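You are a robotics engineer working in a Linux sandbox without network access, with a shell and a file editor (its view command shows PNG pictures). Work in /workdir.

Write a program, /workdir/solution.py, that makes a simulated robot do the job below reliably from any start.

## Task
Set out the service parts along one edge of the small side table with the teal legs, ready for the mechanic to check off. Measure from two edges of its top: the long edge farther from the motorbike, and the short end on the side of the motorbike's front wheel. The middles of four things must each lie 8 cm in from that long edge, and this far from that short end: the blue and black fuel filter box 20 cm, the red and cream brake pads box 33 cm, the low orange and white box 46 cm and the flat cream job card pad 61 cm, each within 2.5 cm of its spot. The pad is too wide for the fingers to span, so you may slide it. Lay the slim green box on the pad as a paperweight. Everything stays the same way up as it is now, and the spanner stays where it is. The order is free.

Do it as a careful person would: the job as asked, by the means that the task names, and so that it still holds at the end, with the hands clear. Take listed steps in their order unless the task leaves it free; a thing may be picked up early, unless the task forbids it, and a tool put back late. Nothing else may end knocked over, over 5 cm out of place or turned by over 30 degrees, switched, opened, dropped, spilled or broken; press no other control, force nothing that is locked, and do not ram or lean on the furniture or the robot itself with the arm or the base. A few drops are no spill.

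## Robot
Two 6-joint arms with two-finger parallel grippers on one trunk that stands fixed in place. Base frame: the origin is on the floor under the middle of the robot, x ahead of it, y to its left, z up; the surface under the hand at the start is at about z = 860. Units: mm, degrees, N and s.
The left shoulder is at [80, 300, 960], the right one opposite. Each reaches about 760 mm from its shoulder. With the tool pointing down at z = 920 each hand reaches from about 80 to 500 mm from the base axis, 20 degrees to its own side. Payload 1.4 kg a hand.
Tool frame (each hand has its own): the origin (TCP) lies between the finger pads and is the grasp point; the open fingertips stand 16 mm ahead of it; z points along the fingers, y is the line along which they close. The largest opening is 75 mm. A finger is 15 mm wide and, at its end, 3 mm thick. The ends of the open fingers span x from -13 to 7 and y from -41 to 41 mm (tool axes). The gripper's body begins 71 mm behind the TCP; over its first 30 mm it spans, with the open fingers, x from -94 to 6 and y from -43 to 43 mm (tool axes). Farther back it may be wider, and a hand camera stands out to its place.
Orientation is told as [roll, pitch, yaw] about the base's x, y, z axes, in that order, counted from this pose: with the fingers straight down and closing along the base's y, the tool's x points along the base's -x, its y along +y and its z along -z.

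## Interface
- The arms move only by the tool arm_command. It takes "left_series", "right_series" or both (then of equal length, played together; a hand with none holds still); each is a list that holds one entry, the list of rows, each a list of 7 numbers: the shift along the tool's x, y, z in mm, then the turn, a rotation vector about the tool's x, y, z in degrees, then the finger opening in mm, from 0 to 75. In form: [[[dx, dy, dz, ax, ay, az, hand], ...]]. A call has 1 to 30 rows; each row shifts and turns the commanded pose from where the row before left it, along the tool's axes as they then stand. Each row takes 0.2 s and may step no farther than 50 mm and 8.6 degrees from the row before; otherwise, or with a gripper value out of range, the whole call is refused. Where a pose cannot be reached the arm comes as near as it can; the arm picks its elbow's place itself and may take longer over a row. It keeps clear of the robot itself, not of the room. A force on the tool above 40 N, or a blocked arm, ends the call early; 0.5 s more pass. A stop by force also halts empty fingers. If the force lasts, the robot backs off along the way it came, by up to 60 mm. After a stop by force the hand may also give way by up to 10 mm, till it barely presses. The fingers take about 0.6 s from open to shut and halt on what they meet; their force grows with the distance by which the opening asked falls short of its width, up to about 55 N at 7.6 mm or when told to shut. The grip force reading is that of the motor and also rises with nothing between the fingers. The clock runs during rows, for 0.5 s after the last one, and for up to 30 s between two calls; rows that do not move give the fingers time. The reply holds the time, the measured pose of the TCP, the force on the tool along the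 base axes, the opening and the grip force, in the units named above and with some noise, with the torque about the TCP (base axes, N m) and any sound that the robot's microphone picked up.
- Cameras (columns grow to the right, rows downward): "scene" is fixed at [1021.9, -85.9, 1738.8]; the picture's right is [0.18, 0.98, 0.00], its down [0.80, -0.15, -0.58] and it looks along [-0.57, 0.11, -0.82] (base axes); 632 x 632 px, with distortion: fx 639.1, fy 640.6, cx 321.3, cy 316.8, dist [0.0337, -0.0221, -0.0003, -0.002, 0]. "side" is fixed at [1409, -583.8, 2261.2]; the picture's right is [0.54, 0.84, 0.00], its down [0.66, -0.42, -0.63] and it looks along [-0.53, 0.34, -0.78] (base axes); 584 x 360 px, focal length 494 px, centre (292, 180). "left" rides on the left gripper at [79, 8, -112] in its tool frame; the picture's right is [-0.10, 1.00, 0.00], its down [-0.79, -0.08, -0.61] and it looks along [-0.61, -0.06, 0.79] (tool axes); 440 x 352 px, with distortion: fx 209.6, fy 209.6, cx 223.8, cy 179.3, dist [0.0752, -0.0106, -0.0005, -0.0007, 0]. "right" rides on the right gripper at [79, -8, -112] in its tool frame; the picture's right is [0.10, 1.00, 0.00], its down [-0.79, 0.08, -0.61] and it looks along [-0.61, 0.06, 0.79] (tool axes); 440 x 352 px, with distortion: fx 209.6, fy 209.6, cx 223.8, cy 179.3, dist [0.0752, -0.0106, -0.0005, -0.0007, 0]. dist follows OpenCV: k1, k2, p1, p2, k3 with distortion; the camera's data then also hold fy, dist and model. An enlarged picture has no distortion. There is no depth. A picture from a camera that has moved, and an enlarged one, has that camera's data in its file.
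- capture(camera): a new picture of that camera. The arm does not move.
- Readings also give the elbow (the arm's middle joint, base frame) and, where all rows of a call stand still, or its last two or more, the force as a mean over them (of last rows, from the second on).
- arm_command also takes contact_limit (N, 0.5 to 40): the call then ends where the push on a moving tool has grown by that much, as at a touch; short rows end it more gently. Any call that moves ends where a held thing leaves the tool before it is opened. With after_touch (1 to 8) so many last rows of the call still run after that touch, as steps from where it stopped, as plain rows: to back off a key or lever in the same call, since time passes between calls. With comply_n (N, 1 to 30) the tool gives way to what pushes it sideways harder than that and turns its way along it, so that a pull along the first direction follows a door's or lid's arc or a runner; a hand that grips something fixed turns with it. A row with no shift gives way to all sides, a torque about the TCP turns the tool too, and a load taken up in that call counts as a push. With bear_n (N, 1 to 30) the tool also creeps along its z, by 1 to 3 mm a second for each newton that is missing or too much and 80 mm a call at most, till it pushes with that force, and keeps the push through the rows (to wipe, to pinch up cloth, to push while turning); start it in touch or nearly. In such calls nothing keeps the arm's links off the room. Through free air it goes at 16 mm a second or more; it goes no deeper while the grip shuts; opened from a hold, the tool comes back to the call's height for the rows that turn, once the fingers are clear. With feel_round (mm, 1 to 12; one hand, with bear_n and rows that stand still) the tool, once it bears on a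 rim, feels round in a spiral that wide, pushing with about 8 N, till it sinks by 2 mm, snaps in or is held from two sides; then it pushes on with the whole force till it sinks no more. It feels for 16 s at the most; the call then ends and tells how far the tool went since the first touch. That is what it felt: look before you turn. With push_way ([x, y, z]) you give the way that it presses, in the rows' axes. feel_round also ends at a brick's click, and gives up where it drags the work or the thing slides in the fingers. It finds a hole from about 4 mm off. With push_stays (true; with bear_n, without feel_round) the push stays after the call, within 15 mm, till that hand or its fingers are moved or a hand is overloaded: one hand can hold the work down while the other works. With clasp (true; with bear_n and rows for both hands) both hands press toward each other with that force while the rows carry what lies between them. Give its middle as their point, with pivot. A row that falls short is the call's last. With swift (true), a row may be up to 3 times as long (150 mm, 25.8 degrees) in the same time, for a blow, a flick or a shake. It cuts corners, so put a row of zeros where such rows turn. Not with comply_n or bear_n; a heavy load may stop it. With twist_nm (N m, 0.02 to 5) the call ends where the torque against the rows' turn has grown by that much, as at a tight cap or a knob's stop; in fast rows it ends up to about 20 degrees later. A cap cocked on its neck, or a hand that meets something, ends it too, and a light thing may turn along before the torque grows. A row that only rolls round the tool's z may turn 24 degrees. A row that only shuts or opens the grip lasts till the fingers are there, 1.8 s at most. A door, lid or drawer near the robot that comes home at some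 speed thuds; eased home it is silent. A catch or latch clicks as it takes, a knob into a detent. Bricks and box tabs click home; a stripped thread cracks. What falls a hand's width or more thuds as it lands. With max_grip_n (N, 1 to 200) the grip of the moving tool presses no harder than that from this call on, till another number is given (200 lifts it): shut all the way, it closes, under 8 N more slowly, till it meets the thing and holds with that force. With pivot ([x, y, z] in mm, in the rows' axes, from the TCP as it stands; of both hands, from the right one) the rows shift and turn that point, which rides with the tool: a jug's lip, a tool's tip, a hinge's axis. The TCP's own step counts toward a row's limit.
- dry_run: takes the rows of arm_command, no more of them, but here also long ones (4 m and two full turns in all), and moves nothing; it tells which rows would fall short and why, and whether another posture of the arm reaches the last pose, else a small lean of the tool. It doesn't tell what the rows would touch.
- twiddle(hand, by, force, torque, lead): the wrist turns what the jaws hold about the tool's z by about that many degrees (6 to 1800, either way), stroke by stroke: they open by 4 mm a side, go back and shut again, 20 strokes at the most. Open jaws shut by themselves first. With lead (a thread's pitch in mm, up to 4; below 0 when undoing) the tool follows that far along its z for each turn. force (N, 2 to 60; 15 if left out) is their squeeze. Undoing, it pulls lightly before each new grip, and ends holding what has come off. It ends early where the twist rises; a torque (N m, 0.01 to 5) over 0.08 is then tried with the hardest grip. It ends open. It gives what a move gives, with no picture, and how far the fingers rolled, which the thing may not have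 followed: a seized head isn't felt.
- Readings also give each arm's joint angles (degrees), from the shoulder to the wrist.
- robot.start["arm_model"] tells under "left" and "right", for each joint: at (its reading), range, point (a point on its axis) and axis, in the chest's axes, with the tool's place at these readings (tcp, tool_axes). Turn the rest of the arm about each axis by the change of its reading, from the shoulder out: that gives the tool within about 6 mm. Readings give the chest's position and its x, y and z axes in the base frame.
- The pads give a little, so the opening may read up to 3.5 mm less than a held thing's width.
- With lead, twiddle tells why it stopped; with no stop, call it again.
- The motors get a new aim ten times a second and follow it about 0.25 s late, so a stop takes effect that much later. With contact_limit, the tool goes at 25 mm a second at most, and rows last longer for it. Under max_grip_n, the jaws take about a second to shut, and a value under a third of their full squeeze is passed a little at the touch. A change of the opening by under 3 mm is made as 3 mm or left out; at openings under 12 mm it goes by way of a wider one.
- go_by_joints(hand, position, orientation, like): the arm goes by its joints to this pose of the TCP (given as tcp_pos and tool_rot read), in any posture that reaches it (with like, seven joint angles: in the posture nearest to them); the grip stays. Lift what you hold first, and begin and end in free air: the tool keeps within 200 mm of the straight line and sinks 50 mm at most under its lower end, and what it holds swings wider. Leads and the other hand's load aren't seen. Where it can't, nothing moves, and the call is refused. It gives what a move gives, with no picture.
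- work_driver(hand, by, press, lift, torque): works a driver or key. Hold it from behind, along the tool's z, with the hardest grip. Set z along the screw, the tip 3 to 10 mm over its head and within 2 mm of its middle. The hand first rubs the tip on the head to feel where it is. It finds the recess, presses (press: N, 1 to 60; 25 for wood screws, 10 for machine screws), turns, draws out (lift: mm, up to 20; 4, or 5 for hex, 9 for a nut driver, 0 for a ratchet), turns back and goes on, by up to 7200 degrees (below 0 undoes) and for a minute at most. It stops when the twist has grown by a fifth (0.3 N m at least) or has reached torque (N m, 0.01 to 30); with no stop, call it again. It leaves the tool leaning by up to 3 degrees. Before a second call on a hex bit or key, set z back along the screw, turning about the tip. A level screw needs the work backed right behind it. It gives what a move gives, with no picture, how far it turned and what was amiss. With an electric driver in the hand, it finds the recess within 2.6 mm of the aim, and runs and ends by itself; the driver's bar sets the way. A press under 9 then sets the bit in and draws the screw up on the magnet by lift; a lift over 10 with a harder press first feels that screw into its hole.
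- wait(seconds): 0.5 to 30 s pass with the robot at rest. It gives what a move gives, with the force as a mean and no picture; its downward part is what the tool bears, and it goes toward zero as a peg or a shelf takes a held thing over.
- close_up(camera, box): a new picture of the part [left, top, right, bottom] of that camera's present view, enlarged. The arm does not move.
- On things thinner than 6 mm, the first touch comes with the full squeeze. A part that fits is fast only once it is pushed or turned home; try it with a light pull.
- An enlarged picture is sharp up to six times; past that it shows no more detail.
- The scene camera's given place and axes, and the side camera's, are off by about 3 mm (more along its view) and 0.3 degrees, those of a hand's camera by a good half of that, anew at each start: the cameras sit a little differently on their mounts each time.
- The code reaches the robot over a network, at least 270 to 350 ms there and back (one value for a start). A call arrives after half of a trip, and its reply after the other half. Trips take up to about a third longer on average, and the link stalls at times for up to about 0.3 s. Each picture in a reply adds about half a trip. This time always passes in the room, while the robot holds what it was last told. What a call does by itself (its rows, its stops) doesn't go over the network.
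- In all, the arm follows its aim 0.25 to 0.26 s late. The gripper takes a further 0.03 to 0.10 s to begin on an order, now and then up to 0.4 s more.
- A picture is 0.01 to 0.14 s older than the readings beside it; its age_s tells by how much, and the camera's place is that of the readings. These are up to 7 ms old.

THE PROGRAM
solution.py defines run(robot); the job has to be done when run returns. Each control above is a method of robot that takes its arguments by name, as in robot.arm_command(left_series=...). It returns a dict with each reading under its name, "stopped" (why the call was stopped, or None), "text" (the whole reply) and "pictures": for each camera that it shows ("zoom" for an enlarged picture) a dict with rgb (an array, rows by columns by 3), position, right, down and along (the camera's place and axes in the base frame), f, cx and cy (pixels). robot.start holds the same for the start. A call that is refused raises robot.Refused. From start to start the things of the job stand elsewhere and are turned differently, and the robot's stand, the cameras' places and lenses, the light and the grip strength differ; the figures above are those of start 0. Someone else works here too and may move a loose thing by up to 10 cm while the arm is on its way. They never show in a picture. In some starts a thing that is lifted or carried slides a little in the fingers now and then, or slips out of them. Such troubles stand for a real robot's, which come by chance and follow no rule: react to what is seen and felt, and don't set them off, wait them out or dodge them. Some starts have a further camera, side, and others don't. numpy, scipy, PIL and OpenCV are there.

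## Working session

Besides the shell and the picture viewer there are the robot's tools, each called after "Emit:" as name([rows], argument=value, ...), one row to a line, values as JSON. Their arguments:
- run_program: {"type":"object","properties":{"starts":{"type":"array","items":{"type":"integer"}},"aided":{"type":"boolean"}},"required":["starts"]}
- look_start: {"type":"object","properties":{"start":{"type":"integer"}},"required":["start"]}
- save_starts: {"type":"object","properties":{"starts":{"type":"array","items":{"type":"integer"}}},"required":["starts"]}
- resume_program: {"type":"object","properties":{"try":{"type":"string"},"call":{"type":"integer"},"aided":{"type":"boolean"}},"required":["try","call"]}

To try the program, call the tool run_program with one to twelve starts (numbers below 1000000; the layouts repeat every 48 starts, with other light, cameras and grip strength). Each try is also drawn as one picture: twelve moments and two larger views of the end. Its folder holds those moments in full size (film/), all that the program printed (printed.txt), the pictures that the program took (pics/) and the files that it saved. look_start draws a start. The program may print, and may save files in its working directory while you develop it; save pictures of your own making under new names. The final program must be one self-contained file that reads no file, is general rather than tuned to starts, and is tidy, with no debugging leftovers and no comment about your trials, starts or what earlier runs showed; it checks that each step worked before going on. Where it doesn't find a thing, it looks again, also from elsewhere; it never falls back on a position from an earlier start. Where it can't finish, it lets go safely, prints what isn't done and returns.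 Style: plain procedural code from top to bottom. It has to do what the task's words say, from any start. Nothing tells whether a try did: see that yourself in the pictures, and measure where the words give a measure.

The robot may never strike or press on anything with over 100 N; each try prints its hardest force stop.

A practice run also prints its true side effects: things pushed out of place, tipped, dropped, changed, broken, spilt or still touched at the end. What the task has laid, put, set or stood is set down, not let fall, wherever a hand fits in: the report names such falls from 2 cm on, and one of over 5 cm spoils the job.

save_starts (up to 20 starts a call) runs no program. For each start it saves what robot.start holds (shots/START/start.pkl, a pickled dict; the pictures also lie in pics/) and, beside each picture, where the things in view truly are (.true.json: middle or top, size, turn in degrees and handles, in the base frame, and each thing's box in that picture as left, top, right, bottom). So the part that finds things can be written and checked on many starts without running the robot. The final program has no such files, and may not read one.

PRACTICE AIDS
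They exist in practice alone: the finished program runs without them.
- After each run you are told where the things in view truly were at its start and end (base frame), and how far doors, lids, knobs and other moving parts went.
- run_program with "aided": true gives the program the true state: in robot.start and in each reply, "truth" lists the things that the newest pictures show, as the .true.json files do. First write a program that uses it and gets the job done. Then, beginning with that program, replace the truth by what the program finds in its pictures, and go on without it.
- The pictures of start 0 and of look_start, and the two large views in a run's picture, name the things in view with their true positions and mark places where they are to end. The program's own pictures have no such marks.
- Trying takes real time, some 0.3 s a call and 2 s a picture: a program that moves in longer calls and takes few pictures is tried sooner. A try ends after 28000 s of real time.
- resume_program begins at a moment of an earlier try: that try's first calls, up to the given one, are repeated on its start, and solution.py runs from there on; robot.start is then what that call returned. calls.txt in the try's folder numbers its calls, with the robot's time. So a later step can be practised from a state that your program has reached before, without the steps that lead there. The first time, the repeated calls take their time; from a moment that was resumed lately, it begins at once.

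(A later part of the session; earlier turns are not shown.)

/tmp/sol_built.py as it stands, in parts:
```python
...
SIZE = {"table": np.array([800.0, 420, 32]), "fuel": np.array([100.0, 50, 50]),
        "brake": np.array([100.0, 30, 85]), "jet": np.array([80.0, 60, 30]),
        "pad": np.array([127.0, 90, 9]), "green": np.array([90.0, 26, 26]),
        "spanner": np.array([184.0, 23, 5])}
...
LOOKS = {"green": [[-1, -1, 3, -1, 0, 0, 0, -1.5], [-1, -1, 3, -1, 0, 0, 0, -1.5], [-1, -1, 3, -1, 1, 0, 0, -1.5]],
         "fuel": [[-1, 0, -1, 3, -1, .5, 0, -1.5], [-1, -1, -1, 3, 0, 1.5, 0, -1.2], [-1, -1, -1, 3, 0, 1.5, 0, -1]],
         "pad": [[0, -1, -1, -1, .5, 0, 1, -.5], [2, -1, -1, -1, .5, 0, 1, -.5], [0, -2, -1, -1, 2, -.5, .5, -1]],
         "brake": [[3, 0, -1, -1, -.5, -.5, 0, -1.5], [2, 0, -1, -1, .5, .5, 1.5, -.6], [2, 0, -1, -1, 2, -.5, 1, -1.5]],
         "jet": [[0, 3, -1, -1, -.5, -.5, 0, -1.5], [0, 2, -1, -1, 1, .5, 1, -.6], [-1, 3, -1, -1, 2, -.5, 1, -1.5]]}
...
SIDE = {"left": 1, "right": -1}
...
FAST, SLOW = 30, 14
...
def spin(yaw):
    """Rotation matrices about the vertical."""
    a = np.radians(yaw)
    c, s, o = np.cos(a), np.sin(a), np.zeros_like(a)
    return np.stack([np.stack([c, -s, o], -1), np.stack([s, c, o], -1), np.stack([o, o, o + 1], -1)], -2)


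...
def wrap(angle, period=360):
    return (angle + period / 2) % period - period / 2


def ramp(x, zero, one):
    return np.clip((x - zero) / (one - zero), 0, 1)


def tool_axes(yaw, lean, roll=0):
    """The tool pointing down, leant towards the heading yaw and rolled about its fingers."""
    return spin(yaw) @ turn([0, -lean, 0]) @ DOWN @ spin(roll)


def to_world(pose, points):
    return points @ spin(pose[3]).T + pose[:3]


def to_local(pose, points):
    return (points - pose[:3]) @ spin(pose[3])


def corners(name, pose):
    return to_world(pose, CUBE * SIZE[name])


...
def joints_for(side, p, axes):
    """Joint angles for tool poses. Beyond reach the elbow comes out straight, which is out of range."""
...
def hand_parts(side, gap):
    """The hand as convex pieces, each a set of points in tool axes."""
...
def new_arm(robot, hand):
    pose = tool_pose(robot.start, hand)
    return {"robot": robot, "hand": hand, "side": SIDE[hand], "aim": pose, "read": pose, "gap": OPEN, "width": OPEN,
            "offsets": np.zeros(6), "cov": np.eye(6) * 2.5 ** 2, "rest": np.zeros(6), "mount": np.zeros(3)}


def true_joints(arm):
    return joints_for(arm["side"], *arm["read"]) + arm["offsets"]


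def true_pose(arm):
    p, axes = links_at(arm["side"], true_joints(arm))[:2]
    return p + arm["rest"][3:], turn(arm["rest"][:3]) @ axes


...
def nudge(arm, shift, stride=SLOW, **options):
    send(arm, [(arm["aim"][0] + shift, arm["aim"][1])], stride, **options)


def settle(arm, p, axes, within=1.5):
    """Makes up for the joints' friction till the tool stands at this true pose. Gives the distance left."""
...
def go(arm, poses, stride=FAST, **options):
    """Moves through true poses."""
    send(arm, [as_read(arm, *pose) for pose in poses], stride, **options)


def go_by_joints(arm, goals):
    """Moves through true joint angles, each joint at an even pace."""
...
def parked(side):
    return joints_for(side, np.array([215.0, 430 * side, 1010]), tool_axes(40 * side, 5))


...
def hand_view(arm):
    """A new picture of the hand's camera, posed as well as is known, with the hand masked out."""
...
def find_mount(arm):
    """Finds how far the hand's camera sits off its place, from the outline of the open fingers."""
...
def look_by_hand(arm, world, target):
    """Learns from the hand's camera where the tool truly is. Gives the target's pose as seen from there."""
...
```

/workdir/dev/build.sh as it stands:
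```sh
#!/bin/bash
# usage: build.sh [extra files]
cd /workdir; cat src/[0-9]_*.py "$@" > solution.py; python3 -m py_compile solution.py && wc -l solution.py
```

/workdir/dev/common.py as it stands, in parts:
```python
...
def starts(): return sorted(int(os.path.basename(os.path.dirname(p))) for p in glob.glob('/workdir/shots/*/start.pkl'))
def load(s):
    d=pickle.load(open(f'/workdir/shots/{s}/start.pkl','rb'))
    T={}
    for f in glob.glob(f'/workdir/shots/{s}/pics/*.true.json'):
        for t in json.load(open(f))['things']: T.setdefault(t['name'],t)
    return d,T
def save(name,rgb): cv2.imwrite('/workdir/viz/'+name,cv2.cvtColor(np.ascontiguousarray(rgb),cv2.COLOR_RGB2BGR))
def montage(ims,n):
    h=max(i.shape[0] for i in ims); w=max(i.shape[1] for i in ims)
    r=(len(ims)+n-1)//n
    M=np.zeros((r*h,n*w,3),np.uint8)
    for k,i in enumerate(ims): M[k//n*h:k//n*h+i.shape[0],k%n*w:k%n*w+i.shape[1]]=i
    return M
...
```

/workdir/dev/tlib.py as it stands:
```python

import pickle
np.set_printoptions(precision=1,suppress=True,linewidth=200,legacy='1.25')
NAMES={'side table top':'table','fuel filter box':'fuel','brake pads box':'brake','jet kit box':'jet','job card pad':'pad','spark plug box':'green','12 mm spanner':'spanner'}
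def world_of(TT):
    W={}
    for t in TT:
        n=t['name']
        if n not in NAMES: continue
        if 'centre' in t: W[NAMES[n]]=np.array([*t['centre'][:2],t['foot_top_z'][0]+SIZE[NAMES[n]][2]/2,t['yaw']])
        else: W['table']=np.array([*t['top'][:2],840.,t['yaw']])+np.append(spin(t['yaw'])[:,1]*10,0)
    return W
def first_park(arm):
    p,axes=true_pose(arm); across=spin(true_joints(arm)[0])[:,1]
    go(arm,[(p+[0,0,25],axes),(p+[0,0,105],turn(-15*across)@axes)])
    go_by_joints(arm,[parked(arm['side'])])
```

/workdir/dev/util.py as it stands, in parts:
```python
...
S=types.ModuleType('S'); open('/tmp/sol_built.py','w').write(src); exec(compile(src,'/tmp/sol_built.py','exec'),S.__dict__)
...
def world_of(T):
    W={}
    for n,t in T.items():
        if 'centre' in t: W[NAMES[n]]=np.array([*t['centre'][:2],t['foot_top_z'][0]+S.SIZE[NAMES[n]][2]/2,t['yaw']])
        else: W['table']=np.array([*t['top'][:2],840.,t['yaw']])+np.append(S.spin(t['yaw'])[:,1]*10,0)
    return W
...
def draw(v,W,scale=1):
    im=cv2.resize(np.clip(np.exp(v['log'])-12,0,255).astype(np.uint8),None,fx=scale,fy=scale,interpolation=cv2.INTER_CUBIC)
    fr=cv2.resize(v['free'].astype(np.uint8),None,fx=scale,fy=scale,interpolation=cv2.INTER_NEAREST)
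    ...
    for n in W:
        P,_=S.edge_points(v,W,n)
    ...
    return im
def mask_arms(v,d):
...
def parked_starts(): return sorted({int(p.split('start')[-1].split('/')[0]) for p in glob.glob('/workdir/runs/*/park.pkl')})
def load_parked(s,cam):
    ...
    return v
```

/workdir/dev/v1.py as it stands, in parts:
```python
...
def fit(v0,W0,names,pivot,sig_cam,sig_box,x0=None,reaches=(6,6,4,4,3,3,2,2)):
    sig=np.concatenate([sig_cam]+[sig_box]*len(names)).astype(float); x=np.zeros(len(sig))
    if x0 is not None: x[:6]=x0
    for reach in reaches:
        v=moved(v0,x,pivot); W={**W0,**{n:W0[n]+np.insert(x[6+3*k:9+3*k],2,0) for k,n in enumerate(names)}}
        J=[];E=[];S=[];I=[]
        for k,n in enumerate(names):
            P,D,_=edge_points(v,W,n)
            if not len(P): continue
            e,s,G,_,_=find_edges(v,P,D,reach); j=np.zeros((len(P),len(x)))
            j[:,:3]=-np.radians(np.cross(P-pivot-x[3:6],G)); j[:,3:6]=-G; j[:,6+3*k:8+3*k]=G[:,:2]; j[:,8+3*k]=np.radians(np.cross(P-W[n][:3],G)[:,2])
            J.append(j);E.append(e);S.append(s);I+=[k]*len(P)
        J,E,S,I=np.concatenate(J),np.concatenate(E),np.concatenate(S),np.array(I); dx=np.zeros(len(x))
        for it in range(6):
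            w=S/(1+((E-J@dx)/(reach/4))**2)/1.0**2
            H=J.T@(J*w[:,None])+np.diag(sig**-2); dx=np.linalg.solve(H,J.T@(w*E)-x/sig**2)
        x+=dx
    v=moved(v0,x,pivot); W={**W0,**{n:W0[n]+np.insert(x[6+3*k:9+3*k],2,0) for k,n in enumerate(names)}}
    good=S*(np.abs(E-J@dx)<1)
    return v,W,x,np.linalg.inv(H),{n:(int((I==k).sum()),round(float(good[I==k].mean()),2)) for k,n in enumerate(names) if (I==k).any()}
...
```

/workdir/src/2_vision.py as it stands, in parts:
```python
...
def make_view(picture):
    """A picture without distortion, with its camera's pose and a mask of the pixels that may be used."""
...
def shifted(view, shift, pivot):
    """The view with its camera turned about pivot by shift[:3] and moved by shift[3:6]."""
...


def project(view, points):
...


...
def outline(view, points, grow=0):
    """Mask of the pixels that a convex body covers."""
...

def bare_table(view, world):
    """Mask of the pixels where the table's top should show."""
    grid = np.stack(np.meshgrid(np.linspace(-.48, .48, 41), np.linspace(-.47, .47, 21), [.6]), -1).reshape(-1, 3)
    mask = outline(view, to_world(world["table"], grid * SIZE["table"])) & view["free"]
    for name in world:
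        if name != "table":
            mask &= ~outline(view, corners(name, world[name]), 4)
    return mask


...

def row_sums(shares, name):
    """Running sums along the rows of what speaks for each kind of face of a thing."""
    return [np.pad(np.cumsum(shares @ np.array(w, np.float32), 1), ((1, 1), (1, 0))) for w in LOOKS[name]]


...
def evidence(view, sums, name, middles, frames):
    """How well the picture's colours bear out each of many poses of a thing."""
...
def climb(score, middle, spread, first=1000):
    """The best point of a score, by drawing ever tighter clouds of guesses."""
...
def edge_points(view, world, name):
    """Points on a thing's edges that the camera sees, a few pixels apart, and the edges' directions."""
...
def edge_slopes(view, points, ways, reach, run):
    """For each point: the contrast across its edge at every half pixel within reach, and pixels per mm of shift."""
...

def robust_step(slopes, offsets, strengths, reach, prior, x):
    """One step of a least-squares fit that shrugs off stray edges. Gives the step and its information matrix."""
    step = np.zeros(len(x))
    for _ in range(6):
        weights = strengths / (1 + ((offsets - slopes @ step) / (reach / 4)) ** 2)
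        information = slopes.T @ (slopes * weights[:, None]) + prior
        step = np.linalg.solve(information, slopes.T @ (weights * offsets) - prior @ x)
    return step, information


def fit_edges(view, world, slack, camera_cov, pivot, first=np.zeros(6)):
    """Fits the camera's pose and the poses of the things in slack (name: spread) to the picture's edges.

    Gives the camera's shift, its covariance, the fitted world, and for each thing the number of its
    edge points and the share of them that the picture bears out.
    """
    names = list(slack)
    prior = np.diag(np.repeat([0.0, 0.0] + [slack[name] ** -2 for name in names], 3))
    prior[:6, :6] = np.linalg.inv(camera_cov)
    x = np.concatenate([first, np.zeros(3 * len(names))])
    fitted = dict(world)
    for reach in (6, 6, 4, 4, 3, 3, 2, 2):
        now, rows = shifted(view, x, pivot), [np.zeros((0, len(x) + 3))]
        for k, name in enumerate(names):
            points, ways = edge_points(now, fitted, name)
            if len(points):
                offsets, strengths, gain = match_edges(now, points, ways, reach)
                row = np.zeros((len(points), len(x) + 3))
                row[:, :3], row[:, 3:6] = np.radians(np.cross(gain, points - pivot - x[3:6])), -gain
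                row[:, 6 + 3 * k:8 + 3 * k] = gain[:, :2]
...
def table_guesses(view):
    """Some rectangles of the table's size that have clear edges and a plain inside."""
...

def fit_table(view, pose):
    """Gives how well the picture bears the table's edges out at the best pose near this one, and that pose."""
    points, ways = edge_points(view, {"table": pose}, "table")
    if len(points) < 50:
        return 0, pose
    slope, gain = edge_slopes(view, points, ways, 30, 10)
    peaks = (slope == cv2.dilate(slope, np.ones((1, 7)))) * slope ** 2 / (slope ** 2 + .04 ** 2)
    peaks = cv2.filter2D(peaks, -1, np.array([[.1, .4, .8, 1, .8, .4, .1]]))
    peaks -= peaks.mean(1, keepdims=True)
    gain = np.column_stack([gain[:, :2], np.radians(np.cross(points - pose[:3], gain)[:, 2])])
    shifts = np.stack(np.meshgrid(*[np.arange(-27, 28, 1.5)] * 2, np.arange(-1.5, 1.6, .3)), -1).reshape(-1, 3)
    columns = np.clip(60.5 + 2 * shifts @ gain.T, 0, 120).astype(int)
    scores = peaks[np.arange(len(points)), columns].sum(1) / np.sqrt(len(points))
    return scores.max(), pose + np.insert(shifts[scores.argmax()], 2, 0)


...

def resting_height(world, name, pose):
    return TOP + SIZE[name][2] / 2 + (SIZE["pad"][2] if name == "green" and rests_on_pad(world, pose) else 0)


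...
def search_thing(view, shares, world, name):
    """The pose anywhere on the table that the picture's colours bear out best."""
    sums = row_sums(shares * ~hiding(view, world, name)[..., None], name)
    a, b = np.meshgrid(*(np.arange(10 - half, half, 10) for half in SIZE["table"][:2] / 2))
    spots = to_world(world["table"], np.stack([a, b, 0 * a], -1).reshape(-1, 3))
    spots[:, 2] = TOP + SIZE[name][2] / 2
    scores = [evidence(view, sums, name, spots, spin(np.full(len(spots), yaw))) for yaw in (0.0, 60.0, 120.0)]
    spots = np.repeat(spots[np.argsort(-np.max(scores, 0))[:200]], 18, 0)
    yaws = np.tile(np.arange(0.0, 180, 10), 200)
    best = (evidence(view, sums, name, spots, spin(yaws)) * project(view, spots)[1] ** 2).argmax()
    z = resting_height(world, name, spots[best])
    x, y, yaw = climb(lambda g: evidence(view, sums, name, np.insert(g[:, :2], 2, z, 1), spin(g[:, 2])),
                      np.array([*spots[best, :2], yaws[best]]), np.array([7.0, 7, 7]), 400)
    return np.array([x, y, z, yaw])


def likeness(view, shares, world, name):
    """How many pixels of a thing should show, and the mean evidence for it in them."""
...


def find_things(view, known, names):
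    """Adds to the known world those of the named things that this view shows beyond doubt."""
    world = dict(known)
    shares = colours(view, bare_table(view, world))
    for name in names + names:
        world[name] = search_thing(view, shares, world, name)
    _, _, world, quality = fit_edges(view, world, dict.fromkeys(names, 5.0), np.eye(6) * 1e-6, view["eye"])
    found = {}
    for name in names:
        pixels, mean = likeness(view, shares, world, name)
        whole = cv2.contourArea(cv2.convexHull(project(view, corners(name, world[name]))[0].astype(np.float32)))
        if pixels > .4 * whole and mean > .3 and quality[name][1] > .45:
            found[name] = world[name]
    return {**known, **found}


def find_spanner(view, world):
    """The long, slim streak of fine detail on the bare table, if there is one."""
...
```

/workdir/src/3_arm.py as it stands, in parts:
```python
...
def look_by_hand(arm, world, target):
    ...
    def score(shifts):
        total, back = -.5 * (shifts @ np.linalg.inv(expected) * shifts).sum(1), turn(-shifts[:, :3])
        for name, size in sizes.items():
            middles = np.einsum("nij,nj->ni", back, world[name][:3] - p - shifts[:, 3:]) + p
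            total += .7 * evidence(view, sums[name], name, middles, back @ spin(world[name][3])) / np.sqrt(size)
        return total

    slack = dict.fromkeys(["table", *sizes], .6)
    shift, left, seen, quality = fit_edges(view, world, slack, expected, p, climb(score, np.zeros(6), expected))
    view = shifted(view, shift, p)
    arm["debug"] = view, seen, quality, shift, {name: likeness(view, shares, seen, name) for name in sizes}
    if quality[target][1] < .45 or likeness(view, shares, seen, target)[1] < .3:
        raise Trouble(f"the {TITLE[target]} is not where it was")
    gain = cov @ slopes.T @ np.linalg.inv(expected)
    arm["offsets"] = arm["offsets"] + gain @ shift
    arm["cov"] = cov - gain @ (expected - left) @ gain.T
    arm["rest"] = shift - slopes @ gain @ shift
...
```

```bash
cd /workdir; python3 - <<'E'
p='src/2_vision.py'; s=open(p).read()
a=s.index('def bare_table'); b=s.index('def row_sums')
s=s[:a]+'''def table_top(view, world):
    grid = np.stack(np.meshgrid(np.linspace(-.485, .485, 41), np.linspace(-.475, .475, 21), [.6]), -1).reshape(-1, 3)
    return outline(view, to_world(world["table"], grid * SIZE["table"])) & view["free"]


def bare_table(view, world):
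    """Mask of the pixels where the table's top should show."""
    mask = table_top(view, world)
    for name in world:
        if name != "table":
            mask &= ~outline(view, corners(name, world[name]), 4)
    return mask


def colours(view, world):
    """Each pixel's share in the colours of LOOKS, all judged against the table's top."""
    bare = bare_table(view, world)
    tint = view["log"] - np.median(view["log"][bare if bare.sum() > 200 else view["free"]], 0)
    red, blue, light = tint[..., 0] - tint[..., 1], tint[..., 2] - tint[..., 1], tint.mean(2)
    hue, strength = np.degrees(np.arctan2(blue, red)), np.hypot(red, blue)
    vivid = ramp(strength, .08, .2)
    shares = [vivid * ramp(np.abs(wrap(hue - middle)), 31, 19) for middle in (0, -50, -140, 130)]
    white, dark = (1 - vivid) * ramp(light, .09, .2), (1 - vivid) * ramp(light, -.45, -.75)
    rest = 1 - vivid - white - dark
    cream = rest * ramp(strength * np.cos(np.radians(hue + 45)), .02, .05)
    trust = np.where(table_top(view, world), 1, .15) * view["free"]
    return (np.stack(shares + [white, dark, cream, rest - cream], -1) * trust[..., None]).astype(np.float32)


'''+s[b:]
s=s.replace('colours(view, bare_table(view, world))','colours(view, world)')
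open(p,'w').write(s)
p='src/3_arm.py'; s=open(p).read()
s=s.replace('colours(view, bare_table(view, world))','colours(view, world)')
open(p,'w').write(s)
E
cat > dev/t7.py <<'E'
from util import *
cam=sys.argv[1]; t0=time.time(); E={}
V=[(f'p{s}',s,load_parked(s,cam)) for s in parked_starts()]
for s in starts():
    d,T=load(s); v=S.make_view(d['pictures'][cam]); mask_arms(v,d); V.append((f'u{s}',s,v))
for tag,s,v in V:
    W=world_of(load(s)[1])
    tb=S.fit_table(v,S.fit_table(v,W['table'])[1])[1]
    w=S.find_things(v,{'table':tb},list(S.TITLE))
    sp=S.find_spanner(v,w)
    if sp is not None: w['spanner']=sp
    line=f"{tag} "
    sh=S.colours(v,w)
    for n in list(S.TITLE)+['spanner']:
        if n not in w: line+=f'| {n} MISSING '; continue
        if n not in W: continue
        a=S.to_local(w['table'],w[n][:3]); b=S.to_local(W['table'],W[n][:3])
        er=np.linalg.norm((a-b)[:2]); ey=S.wrap(w[n][3]-W[n][3],180)
        E.setdefault(n,[]).append([er,abs(ey),S.likeness(v,sh,w,n)[1] if n!='spanner' else 0])
        if er>(5 if n!='spanner' else 20) or abs(ey)>3: line+=f'| {n} {er:.1f} {ey:.1f} '
    if '|' in line: print(line)
np.set_printoptions(precision=2)
for n in E: print(n,np.median(E[n],0),np.min(E[n],0)[2])
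print(time.time()-t0)
E
cd dev; export OMP_NUM_THREADS=1 OPENBLAS_NUM_THREADS=1; (python3 t7.py side > side.txt &) ; python3 t7.py scene; sleep 3; cat side.txt
```

```text
p8 | green 7.7 -0.7 | pad 5.9 -0.1 | jet 7.5 0.0 
p12 | fuel 8.8 -1.3 
p17 | pad 15.5 -2.9 
p18 | green 5.6 -0.9 
u2 | fuel 8.3 0.6 | pad 5.9 0.2 | brake 6.8 -0.8 | jet 6.6 0.7 
u3 | brake 5.1 0.0 
u8 | green 7.7 -0.8 | pad 5.8 -0.1 | jet 7.4 -0.0 
u9 | fuel 5.1 -0.3 | brake 6.0 -1.4 
u12 | fuel 10.0 -4.7 
u16 | green 6.6 -0.5 | pad 5.4 -0.4 | jet 5.5 -0.3 
u17 | pad 15.5 -2.9 
u18 | green 5.6 -0.7 
u20 | fuel MISSING 
u24 | green 5.3 -1.9 | pad 5.8 -0.2 | brake 7.4 0.0 
u26 | brake 2.4 -3.4 
u28 | fuel 5.2 -0.2 | pad 5.9 -0.3 | brake 5.5 -0.1 
u32 | fuel 3.5 -4.2 | spanner 33.4 -2.0 
u35 | green 6.7 -0.3 | pad 6.8 0.1 
u37 | fuel 5.2 -0.7 
green [2.12 0.57 2.38] 1.9483662124864471
fuel [2.77 0.61 1.01] 0.6237330406970435
pad [2.42 0.19 1.44] 1.1318059383688879
brake [2.01 0.62 1.65] 1.0902085386329659
jet [2.34 0.31 2.01] 1.6577171492831175
spanner [3.28 2.   0.  ] 0.0
230.89653253555298
p13 | green 1.2 3.1 
p26 | fuel 1.5 4.1 
p33 | fuel 5.3 -0.7 | pad 6.2 -1.4 
u2 | spanner 255.8 50.0 
u3 | pad MISSING | brake MISSING | jet MISSING 
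u4 | spanner 449.3 22.0 
u7 | green 4.2 -3.7 | brake 6.0 0.8 
u9 | fuel 1.9 -3.2 
u13 | green 1.9 3.0 
u14 | pad MISSING 
u22 | fuel 11.2 11.0 
u24 | green MISSING 
u25 | pad 5.2 -0.5 
u26 | fuel 2.0 3.8 
u33 | fuel 5.3 -0.6 | pad 6.3 -1.4 
green [1.47 0.5  2.18] 1.2045276060666825
fuel [2.04 1.03 1.07] 0.4926429231632479
pad [1.88 0.25 1.46] 1.1657099873676884
brake [1.63 0.36 1.52] 1.0881320579671465
jet [1.6  0.45 1.86] 1.4378281829448136
spanner [3.34 2.   0.  ] 0.0
192.76039719581604
```

```bash
cd /workdir/dev; cat > t10.py <<'E'
from util import *
ims=[]
for s,n in ((17,'pad'),(12,'fuel'),(8,'pad'),(26,'brake')):
    v=load_parked(s,'scene'); W=world_of(load(s)[1])
    tb=S.fit_table(v,S.fit_table(v,W['table'])[1])[1]
    w=S.find_things(v,{'table':tb},list(S.TITLE))
    im=draw(v,w,4); u=(S.project(v,w[n][:3])[0]*4).astype(int); ims.append(im[max(u[1]-240,0):u[1]+240,max(u[0]-240,0):u[0]+240])
save('a.png',montage(ims,4))
E
python3 t10.py
```

```text
(no output)
```

View /workdir/viz/a.png

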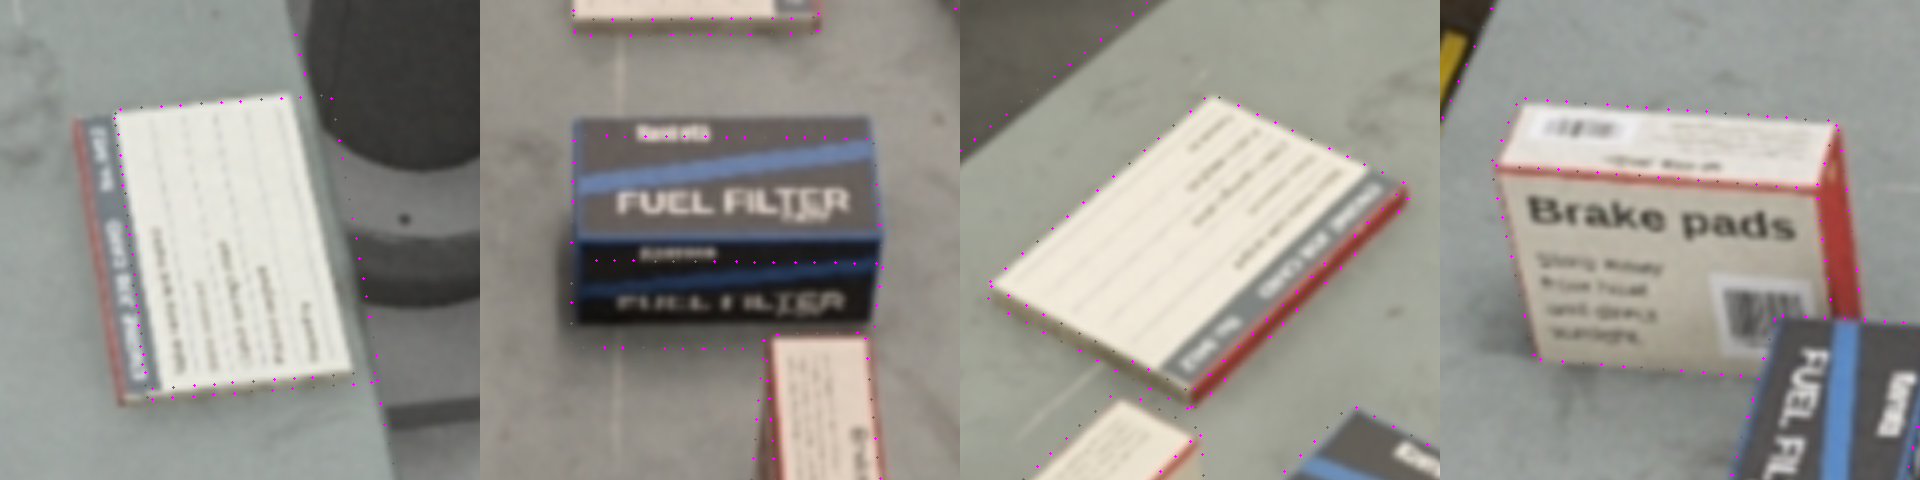

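```bash
cd /workdir; python3 - <<'E'
p='src/2_vision.py'; s=open(p).read()
s=s.replace('''    trust = np.where(table_top(view, world), 1, .15) * view["free"]
    return (np.stack(shares + [white, dark, cream, rest - cream], -1) * trust[..., None]).astype(np.float32)
''','''    shares += [white, dark * table_top(view, world), cream, rest - cream]
    return np.stack(shares, -1).astype(np.float32) * view["free"][..., None]
''')
a=s.index('def fit_table'); b=s.index('def resting_height')
s=s[:a]+'''def fit_table(view, pose):
    """Gives how well the picture bears the table's edges out at the best pose near this one, and that pose."""
    poses = pose + shift_grid(27, 1.5)
    scores = edge_support(view, {"table": pose}, "table", poses, 10)
    return scores.max(), poses[scores.argmax()]


def find_table(view):
    """The table's pose, or None where no rectangle fits."""
    pose = max((fit_table(view, guess) for guess in table_guesses(view)), key=lambda fit: fit[0])[1]
    return fit_table(view, pose)


'''+s[b:]
a=s.index('def robust_step')
s=s[:a]+'''def shift_grid(mm, degrees):
    along = np.arange(-mm, mm + 1, 1.5)
    return np.stack(np.meshgrid(along, along, [0], np.linspace(-degrees, degrees, 11)), -1).reshape(-1, 4)


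def edge_support(view, world, name, poses, run):
    """How well the picture's edges bear out each of many poses close to a thing's present one."""
    points, ways = edge_points(view, world, name)
    if len(points) < 10:
        return np.zeros(len(poses))
    slope, gain = edge_slopes(view, points, ways, 30, run)
    peaks = (slope == cv2.dilate(slope, np.ones((1, 7)))) * slope ** 2 / (slope ** 2 + .04 ** 2)
    peaks = cv2.filter2D(peaks, -1, np.array([[.1, .4, .8, 1, .8, .4, .1]]))
    peaks -= peaks.mean(1, keepdims=True)
    gain = np.column_stack([gain, np.radians(np.cross(points - world[name][:3], gain)[:, 2])])
    columns = np.clip(60.5 + 2 * (poses - world[name]) @ gain.T, 0, 120).astype(int)
    return peaks[np.arange(len(points)), columns].sum(1) / np.sqrt(len(points))


'''+s[a:]
s=s.replace('def fit_edges(view, world, slack, camera_cov, pivot, first=np.zeros(6)):','def fit_edges(view, world, slack, camera_cov, pivot, reaches=(3, 3, 2, 2), first=np.zeros(6)):').replace('for reach in (6, 6, 4, 4, 3, 3, 2, 2):','for reach in reaches:')
s=s.replace('''    return np.array([x, y, z, yaw])


def likeness''','''    pose = np.array([x, y, z, yaw])
    poses = pose + shift_grid(15, 7)
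    colour = evidence(view, sums, name, poses[:, :3], spin(poses[:, 3]))
    edges = edge_support(view, {**world, name: pose}, name, poses, 4)
    return poses[(edges + 8 * colour / max(colour.max(), 1)).argmax()]


def likeness''')
open(p,'w').write(s)
p='src/3_arm.py'; s=open(p).read()
s=s.replace("fit_edges(view, world, slack, expected, p, climb(score, np.zeros(6), expected))","fit_edges(view, world, slack, expected, p, (6, 6, 4, 4, 3, 3, 2, 2), climb(score, np.zeros(6), expected))")
open(p,'w').write(s)
p='dev/t7.py'; s=open(p).read()
s=s.replace("    w=S.find_things(v,{'table':tb}","    x,_,w,q=S.fit_edges(v,{'table':tb},{'table':20.},S.ROOM_CAMERA,v['eye'],(4,4,3,3,2,2)); v=S.shifted(v,x,v['eye']); tb=w['table']\n    w=S.find_things(v,{'table':tb}")
open(p,'w').write(s)
E
cd dev; export OMP_NUM_THREADS=1 OPENBLAS_NUM_THREADS=1; (python3 t7.py side > side.txt &) ; python3 t7.py scene; sleep 3; cat side.txt
```

```text
p13 | fuel MISSING 
p17 | pad 5.2 -0.1 
p26 | fuel MISSING 
p33 | green 7.6 0.3 | pad 6.9 -0.0 | jet 5.7 -0.5 
u3 | green 7.5 0.2 
u9 | fuel MISSING 
u11 | fuel 7.3 0.7 | brake 5.0 -1.7 
u13 | fuel MISSING 
u14 | fuel 187.8 -89.8 
u15 | fuel MISSING 
u17 | pad 5.3 -0.2 
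u23 | fuel MISSING 
u24 | fuel MISSING 
u26 | fuel MISSING | brake 2.4 -3.6 
u31 | fuel MISSING 
u32 | green 5.1 0.1 | spanner 35.5 -2.0 
u33 | green 6.2 0.3 | pad 5.5 0.2 
green [2.08 0.59 2.39] 2.0771884327537706
fuel [2.04 0.66 1.04] 0.6078173557719676
pad [1.78 0.15 1.44] 1.1671910734652942
brake [2.02 0.4  1.67] 1.2602817756812712
jet [1.82 0.57 2.02] 1.6657393950910901
spanner [2.82 2.   0.  ] 0.0
240.84215927124023
p5 | fuel 0.7 -3.3 
p13 | green 2.1 4.3 | fuel MISSING 
p17 | fuel MISSING 
u1 | fuel MISSING 
u2 | spanner 255.1 50.0 
u3 | pad MISSING | brake 313.2 61.5 | jet MISSING 
u4 | spanner 449.4 22.0 
u5 | fuel 0.6 -3.1 
u6 | fuel 0.5 3.6 
u7 | green 1.7 -3.4 
u9 | fuel 2.3 -3.5 
u13 | green 2.3 3.6 
u14 | pad MISSING 
u16 | green 1.1 -3.6 | fuel 0.9 -3.1 
u17 | fuel MISSING 
u19 | fuel MISSING 
u22 | fuel 11.9 12.7 
u24 | green MISSING 
u31 | fuel MISSING | brake 3.1 -4.4 
u38 | pad 14.5 -0.1 
u39 | pad 6.1 0.9 
green [1.83 0.56 2.19] 1.202584456755952
fuel [2.18 1.17 1.01] 0.49532232511900787
pad [1.57 0.21 1.47] 1.171324848325643
brake [1.42 0.46 1.57] 0.35682441763843026
jet [1.4  0.45 1.85] 1.4329864512386197
spanner [3.45 2.   0.  ] 0.0
213.8269715309143
```

```bash
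cd /workdir; python3 - <<'E'
p='src/2_vision.py'; s=open(p).read()
s=s.replace('''    shares += [white, dark * table_top(view, world), cream, rest - cream]
    return np.stack(shares, -1).astype(np.float32) * view["free"][..., None]
''','''    trust = np.where(table_top(view, world), 1, .15)
    shares = [share * trust for share in shares + [white, dark, cream]]
    plain = rest - cream + .25 * (trust < 1)
    return np.stack(shares + [plain], -1).astype(np.float32) * view["free"][..., None]
''')
open(p,'w').write(s)
E
cd dev; export OMP_NUM_THREADS=1 OPENBLAS_NUM_THREADS=1; (python3 t7.py side > side.txt &) ; python3 t7.py scene; sleep 3; cat side.txt
```

```text
p17 | pad 5.2 -0.1 
p33 | green 7.6 0.3 | pad 6.9 -0.0 | jet 5.7 -0.5 
u3 | green 7.5 0.2 
u11 | fuel 7.3 0.7 | brake 5.0 -1.7 
u17 | pad 5.3 -0.2 
u26 | brake 2.2 -3.4 
u32 | green 5.1 0.1 | spanner 35.5 -2.0 
u33 | green 6.2 0.3 | pad 5.5 0.2 
green [2.08 0.59 2.39] 1.9164132167934458
fuel [2.3  0.7  1.04] 0.6092219666708566
pad [1.78 0.15 1.43] 1.1579155303498307
brake [2.02 0.41 1.6 ] 1.052241779473499
jet [1.82 0.57 2.02] 1.6657392740471921
spanner [2.82 2.   0.  ] 0.0
230.98406052589417
p5 | fuel 0.7 -3.1 
p13 | green 2.1 4.3 
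p26 | fuel 1.9 3.3 
u2 | spanner 255.1 50.0 
u3 | pad MISSING | brake 313.2 61.5 | jet MISSING 
u4 | spanner 449.4 22.0 
u5 | fuel 0.5 -3.2 
u6 | fuel 0.5 3.6 
u7 | green 1.7 -3.4 
u9 | fuel 2.3 -3.5 
u13 | green 2.3 3.6 
u14 | pad MISSING 
u16 | green 1.1 -3.6 | fuel 0.9 -3.1 
u17 | fuel 6.7 1.0 
u22 | fuel 11.9 12.7 
u24 | green MISSING 
u38 | pad 14.5 -0.1 
u39 | pad 6.1 0.9 
green [1.83 0.58 2.19] 1.202577052062059
fuel [2.2  1.16 1.04] 0.49532235607795616
pad [1.57 0.22 1.45] 1.171281194807352
brake [1.42 0.46 1.52] 0.35700080386430383
jet [1.4  0.44 1.85] 1.4332609048607325
spanner [3.45 2.   0.  ] 0.0
198.6679801940918
```

```bash
cd /workdir; cat >> dev/tlib.py <<'E'
def truth(robot):
    return world_of(robot.capture(camera='scene')['truth'])
def dump(arm,name):
    v,W,q,shift,lk=arm['debug']
    im=np.clip(np.exp(v['log'])-12,0,255).astype(np.uint8)
    for n in W:
        for u in project(v,edge_points(v,W,n)[0])[0]: cv2.circle(im,tuple(np.round(u).astype(int).tolist()),1,(255,0,255),-1)
    cv2.imwrite(name+'.png',im[...,::-1]); print(name,'shift',shift,{n:(a,round(b,2)) for n,(a,b) in q.items()},{n:round(l[1],2) for n,l in lk.items()},'off',arm['offsets'],'rest',arm['rest'])
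def lowest(side,axes,gap): return min((p@axes.T)[:,2].min() for p in hand_parts(side,gap))
E
cat > dev/x_pad.py <<'E'
def run(robot):
    arms=[new_arm(robot,h) for h in SIDE]
    for a in arms:
        find_mount(a); first_park(a)
    W=truth(robot); arm=arms[0]
    pad=W['pad']; goal=to_world(W['table'],np.array([210.,126,0]))
    axes=tool_axes(-20,25); p=np.array([pad[0],pad[1],869.])-16*axes[:,2]
    hover=p-100*axes[:,2]
    go_by_joints(arm,[joints_for(1,hover,axes)])
    look_by_hand(arm,W,'pad'); dump(arm,'l1')
    arm['gap']=60
    go(arm,[(p+[0,0,15],axes)],SLOW); print('settle',settle(arm,p+[0,0,15],axes))
    for k in range(9):
        nudge(arm,[0,0,-4]); print('tip',true_pose(arm)[0][2]+lowest(1,true_pose(arm)[1],60),'over',arm['read'][0]-arm['aim'][0],arm['reply']['left_contact_force'])
        if (arm['read'][0]-arm['aim'][0])[2]>12: break
    d=np.append(goal[:2]-pad[:2],0)
    for k in range(4):
        nudge(arm,d/4); print('tcp moved',true_pose(arm)[0]-p,'over',arm['read'][0]-arm['aim'][0],arm['reply']['left_contact_force'],'pad',truth(robot).get('pad',pad)-pad)
    nudge(arm,[0,0,40]); go_by_joints(arm,[true_joints(arm)+[0,-10,0,0,0,0],parked(1)])
    print('pad',truth(robot)['pad']-pad,'wanted',d)
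E
dev/build.sh dev/tlib.py dev/x_pad.py
```

```text
757 solution.py
```

Emit:
run_program(starts=[0,3], aided=true)

```text
start 0: the program ran to its end; ended at 43 s after 29 calls; force stops 0; side effects: none; picture: runs/007_start0/film.png
truly, at the start (base frame, mm): job card pad middle [382.0, 1.0, 864.0], turned -90.0 degrees; side table top top [550.0, 0.0, 860.0], turned 90.0 degrees; jet kit box middle [509.0, 58.0, 875.0], turned 164.0 degrees; spark plug box middle [644.0, 261.0, 873.0], turned 63.0 degrees; fuel filter box middle [597.0, -151.0, 885.0], turned 0.0 degrees; brake pads box middle [570.0, -294.0, 902.0], turned -90.0 degrees; 12 mm spanner middle [680.0, 1.0, 863.0], turned -90.0 degrees
truly, at the end (base frame, mm): job card pad middle [415.0, 196.0, 864.0], turned -88.0 degrees; side table top top [550.0, 0.0, 860.0], turned 90.0 degrees; jet kit box middle [509.0, 58.0, 875.0], turned 164.0 degrees; spark plug box middle [644.0, 261.0, 873.0], turned 63.0 degrees; fuel filter box middle [597.0, -151.0, 885.0], turned 0.0 degrees; brake pads box middle [570.0, -294.0, 902.0], turned -90.0 degrees
l1 shift [ 3.8  2.6  1.5  7.5 13.1 -7.6] {'table': (163, 0.89), 'green': (35, 0.83), 'fuel': (19, 0.72), 'pad': (110, 0.77), 'jet': (33, 0.59)} {'green': 2.1, 'fuel': 0.52, 'pad': 1.27, 'jet': 2.18} off [ 1.8  2.8 -2.4  3.8  0.5  0.6] rest [ 0.2  0.2  0.   0.7 -0.6  0.9]
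settle 1.5476647641738517
tip 878.0744012166426 over [-0.7  0.4  4.9] [-3.4, 3.1, 0.2]
tip 874.7360680341743 over [-0.6  0.4  5.6] [-0.8, -0.8, 1.5]
tip 870.6818621273496 over [-0.4 -0.   5.6] [2.4, -2.6, 2.2]
tip 866.7231965516717 over [-0.6 -0.6  5.7] [2.5, -3.6, 1.6]
tip 866.2115977389244 over [-0.3 -0.4  9.2] [-0.4, -0.6, 3.6]
tip 866.2302292216539 over [ 2.1 -1.8 13.5] [0.8, -2.9, 6.1]
tcp moved [18.7 39.6  2. ] over [  9.6 -11.8  15.1] [2.8, -4.4, 4.6] pad [17. 38.  0.  0.]
tcp moved [27.4 91.8  3.1] over [ 12.3 -11.5  15.3] [4.7, -5.6, 3.6] pad [27. 88.  0.  0.]
tcp moved [ 35.6 144.7   3.7] over [ 14.5 -10.6  15.3] [3.6, -3.2, 4.5] pad [ 36. 139.   0.   0.]
tcp moved [ 43.8 198.4   4.1] over [16.8 -8.7 15.2] [3.1, -3.8, 5.3] pad [ 45. 190.   0.   0.]
pad [ 33. 195.   0.   2.] wanted [ 32. 209.   0.]

start 3: the program ran to its end; ended at 45 s after 27 calls; force stops 0; side effects: none; picture: runs/007_start3/film.png
truly, at the start (base frame, mm): job card pad middle [422.0, -90.0, 864.0], turned -90.0 degrees; side table top top [550.0, 50.0, 860.0], turned 90.0 degrees; jet kit box middle [530.0, 113.0, 875.0], turned -30.0 degrees; spark plug box middle [578.0, 307.0, 873.0], turned -103.0 degrees; fuel filter box middle [629.0, -25.0, 885.0], turned 0.0 degrees; brake pads box middle [578.0, -219.0, 902.0], turned -90.0 degrees; 12 mm spanner middle [710.0, 16.0, 863.0], turned -90.0 degrees
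truly, at the end (base frame, mm): job card pad middle [427.0, 257.0, 864.0], turned -89.0 degrees; side table top top [550.0, 50.0, 860.0], turned 90.0 degrees; jet kit box middle [530.0, 113.0, 875.0], turned -30.0 degrees; spark plug box middle [578.0, 307.0, 873.0], turned -103.0 degrees; fuel filter box middle [629.0, -25.0, 885.0], turned 0.0 degrees; brake pads box middle [578.0, -219.0, 902.0], turned -90.0 degrees
l1 shift [-1.3  1.2 -0.4 -2.2 -3.2  1.6] {'table': (135, 0.55), 'pad': (100, 0.74), 'brake': (48, 0.89), 'jet': (34, 0.65)} {'pad': 1.54, 'brake': 0.97, 'jet': 1.21} off [ 0.2  0.  -0.4  0.1 -1.7 -0.1] rest [-0.   0.1 -0.   0.1 -0.1  0.1]
settle 1.5585203216451446
tip 883.0133373714406 over [-1.4 -1.7  8.6] [2.5, -3.0, 2.5]
tip 877.8523512253165 over [-1.1 -1.8  7.4] [-0.2, -0.9, 1.8]
tip 874.1118469415469 over [-0.6 -2.2  7.7] [1.0, -1.9, 1.7]
tip 871.1520650285402 over [-0.5 -1.8  8.7] [0.5, -1.3, 2.6]
tip 870.7090765756273 over [ 0.5 -2.4 12.3] [2.4, -4.2, 5.1]
tcp moved [11.1 75.   3.7] over [  9.5 -11.5  11.1] [4.1, -5.8, 3.4] pad [ 9. 78.  0.  0.]
tcp moved [ 10.6 164.3   2.2] over [10.3 -9.4  9.5] [3.6, -3.6, 2.8] pad [  9. 167.   0.   0.]
tcp moved [ 10.3 254.    1. ] over [11.1 -7.   8.1] [4.5, -4.1, 1.4] pad [  9. 257.   0.   0.]
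tcp moved [ 10.7 342.9   0.5] over [12.5 -5.8  7.3] [4.9, -1.5, 1.2] pad [ 10. 346.   0.   1.]
pad [  5. 347.   0.   1.] wanted [ -8. 350.   0.]
```

```bash
cd /workdir; cat > dev/x_bike.py <<'E'
def run(robot):
    arms=[new_arm(robot,h) for h in SIDE]
    for a in arms:
        find_mount(a); first_park(a)
    r=robot.capture(camera='scene'); W=world_of(r['truth']); pics={'scene':r['pictures']['scene']}
    if 'side' in robot.start['pictures']: pics['side']=robot.capture(camera='side')['pictures']['side']
    pickle.dump((pics,[{k:v for k,v in a.items() if k not in('robot','reply')} for a in arms]),open('park.pkl','wb'))
    out=[]
    for a in arms:
        yaw=W['table'][3]-90
        q=joints_for(a['side'],np.array([60,300*a['side'],1120])+spin(yaw)[:,0]*340,tool_axes(yaw,30))
        go_by_joints(a,[q]); out.append((hand_view(a),W['table']))
        go_by_joints(a,[parked(a['side'])])
    pickle.dump(out,open('bike.pkl','wb'))
E
dev/build.sh dev/tlib.py dev/x_bike.py; cd dev; python3 -c "
from util import *
print(S.joints_for(1,np.array([400,300,1120.]),S.tool_axes(0,30)))"
```

```text
751 solution.py
[ 0.   4.3 69.2 76.4  0.   0. ]
```

Emit:
run_program(starts=[4,9,17,33,20,11], aided=true)

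```text
start 4: the program ran to its end; ended at 26 s after 14 calls; force stops 0; side effects: none; picture: runs/008_start4/film.png
truly, at the start (base frame, mm): job card pad middle [419.0, 214.0, 864.0], turned -90.0 degrees; side table top top [550.0, 150.0, 860.0], turned 90.0 degrees; jet kit box middle [651.0, 356.0, 875.0], turned 83.0 degrees; spark plug box middle [558.0, 426.0, 873.0], turned 175.0 degrees; fuel filter box middle [602.0, 241.0, 885.0], turned 0.0 degrees; brake pads box middle [687.0, 125.0, 902.0], turned -90.0 degrees; 12 mm spanner middle [710.0, 300.0, 863.0], turned -90.0 degrees
truly, at the end (base frame, mm): job card pad middle [419.0, 214.0, 864.0], turned -90.0 degrees; side table top top [550.0, 150.0, 860.0], turned 90.0 degrees; jet kit box middle [651.0, 356.0, 875.0], turned 83.0 degrees; spark plug box middle [558.0, 426.0, 873.0], turned 175.0 degrees; fuel filter box middle [602.0, 241.0, 885.0], turned 0.0 degrees; brake pads box middle [687.0, 125.0, 902.0], turned -90.0 degrees

start 9: the program ran to its end; ended at 26 s after 14 calls; force stops 0; side effects: none; picture: runs/008_start9/film.png
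truly, at the start (base frame, mm): job card pad middle [389.0, 229.0, 864.0], turned -90.0 degrees; side table top top [500.0, 50.0, 860.0], turned 90.0 degrees; jet kit box middle [545.0, 347.0, 875.0], turned 167.0 degrees; spark plug box middle [421.0, 407.0, 873.0], turned 72.0 degrees; fuel filter box middle [553.0, 93.0, 885.0], turned 0.0 degrees; brake pads box middle [587.0, -98.0, 902.0], turned -90.0 degrees; 12 mm spanner middle [660.0, 175.0, 863.0], turned -90.0 degrees
truly, at the end (base frame, mm): job card pad middle [389.0, 229.0, 864.0], turned -90.0 degrees; side table top top [500.0, 50.0, 860.0], turned 90.0 degrees; jet kit box middle [545.0, 347.0, 875.0], turned 167.0 degrees; spark plug box middle [421.0, 407.0, 873.0], turned 72.0 degrees; fuel filter box middle [553.0, 93.0, 885.0], turned 0.0 degrees; brake pads box middle [587.0, -98.0, 902.0], turned -90.0 degrees

start 17: the program ran to its end; ended at 31 s after 14 calls; force stops 0; side effects: none; picture: runs/008_start17/film.png
truly, at the start (base frame, mm): job card pad middle [567.0, 161.0, 864.0], turned -135.0 degrees; side table top top [636.0, 0.0, 860.0], turned 45.0 degrees; jet kit box middle [680.0, -77.0, 875.0], turned -140.0 degrees; spark plug box middle [740.0, 23.0, 873.0], turned -138.0 degrees; fuel filter box middle [468.0, -92.0, 885.0], turned -45.0 degrees; brake pads box middle [431.0, -218.0, 902.0], turned -135.0 degrees; 12 mm spanner middle [721.0, -142.0, 863.0], turned -135.0 degrees
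truly, at the end (base frame, mm): job card pad middle [567.0, 161.0, 864.0], turned -135.0 degrees; side table top top [636.0, 0.0, 860.0], turned 45.0 degrees; jet kit box middle [680.0, -77.0, 875.0], turned -140.0 degrees; spark plug box middle [740.0, 23.0, 873.0], turned -138.0 degrees; fuel filter box middle [468.0, -92.0, 885.0], turned -45.0 degrees; brake pads box middle [431.0, -218.0, 902.0], turned -135.0 degrees

start 33: the program ran to its end; ended at 27 s after 14 calls; force stops 0; side effects: none; picture: runs/008_start33/film.png
truly, at the start (base frame, mm): job card pad middle [537.0, -47.0, 864.0], turned -90.0 degrees; side table top top [550.0, 0.0, 860.0], turned 90.0 degrees; jet kit box middle [650.0, -70.0, 875.0], turned 95.0 degrees; spark plug box middle [612.0, 116.0, 873.0], turned -63.0 degrees; fuel filter box middle [490.0, -254.0, 885.0], turned 0.0 degrees; brake pads box middle [712.0, -328.0, 902.0], turned -90.0 degrees; 12 mm spanner middle [710.0, -122.0, 863.0], turned -90.0 degrees
truly, at the end (base frame, mm): job card pad middle [537.0, -47.0, 864.0], turned -90.0 degrees; side table top top [550.0, 0.0, 860.0], turned 90.0 degrees; jet kit box middle [650.0, -70.0, 875.0], turned 95.0 degrees; spark plug box middle [612.0, 116.0, 873.0], turned -63.0 degrees; fuel filter box middle [490.0, -254.0, 885.0], turned 0.0 degrees; brake pads box middle [712.0, -328.0, 902.0], turned -90.0 degrees

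start 20: the program ran to its end; ended at 26 s after 14 calls; force stops 0; side effects: none; picture: runs/008_start20/film.png
truly, at the start (base frame, mm): job card pad middle [372.0, -181.0, 864.0], turned -90.0 degrees; side table top top [500.0, 50.0, 860.0], turned 90.0 degrees; jet kit box middle [572.0, -39.0, 875.0], turned 53.0 degrees; spark plug box middle [464.0, 130.0, 873.0], turned -114.0 degrees; fuel filter box middle [479.0, -268.0, 885.0], turned 0.0 degrees; brake pads box middle [561.0, -293.0, 902.0], turned -90.0 degrees; 12 mm spanner middle [660.0, -111.0, 863.0], turned -90.0 degrees
truly, at the end (base frame, mm): job card pad middle [372.0, -181.0, 864.0], turned -90.0 degrees; side table top top [500.0, 50.0, 860.0], turned 90.0 degrees; jet kit box middle [572.0, -39.0, 875.0], turned 53.0 degrees; spark plug box middle [464.0, 130.0, 873.0], turned -114.0 degrees; fuel filter box middle [479.0, -268.0, 885.0], turned 0.0 degrees; brake pads box middle [561.0, -293.0, 902.0], turned -90.0 degrees

start 11: the program ran to its end; ended at 26 s after 14 calls; force stops 0; side effects: none; picture: runs/008_start11/film.png
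truly, at the start (base frame, mm): job card pad middle [339.0, 93.0, 864.0], turned -90.0 degrees; side table top top [500.0, 0.0, 860.0], turned 90.0 degrees; jet kit box middle [513.0, 215.0, 875.0], turned 83.0 degrees; spark plug box middle [613.0, 234.0, 873.0], turned 49.0 degrees; fuel filter box middle [427.0, -110.0, 885.0], turned 0.0 degrees; brake pads box middle [645.0, -126.0, 902.0], turned -90.0 degrees; 12 mm spanner middle [660.0, 40.0, 863.0], turned -90.0 degrees
truly, at the end (base frame, mm): job card pad middle [339.0, 93.0, 864.0], turned -90.0 degrees; side table top top [500.0, 0.0, 860.0], turned 90.0 degrees; jet kit box middle [513.0, 215.0, 875.0], turned 83.0 degrees; spark plug box middle [613.0, 234.0, 873.0], turned 49.0 degrees; fuel filter box middle [427.0, -110.0, 885.0], turned 0.0 degrees; brake pads box middle [645.0, -126.0, 902.0], turned -90.0 degrees
```

```bash
cd /workdir/dev; python3 -c "
from util import *
ims=[draw(v,{}) for f in sorted(glob.glob('/workdir/runs/*/bike.pkl')) for v,t in pickle.load(open(f,'rb'))]
save('a.png',montage(ims,4))"
```

```text
(no output)
```

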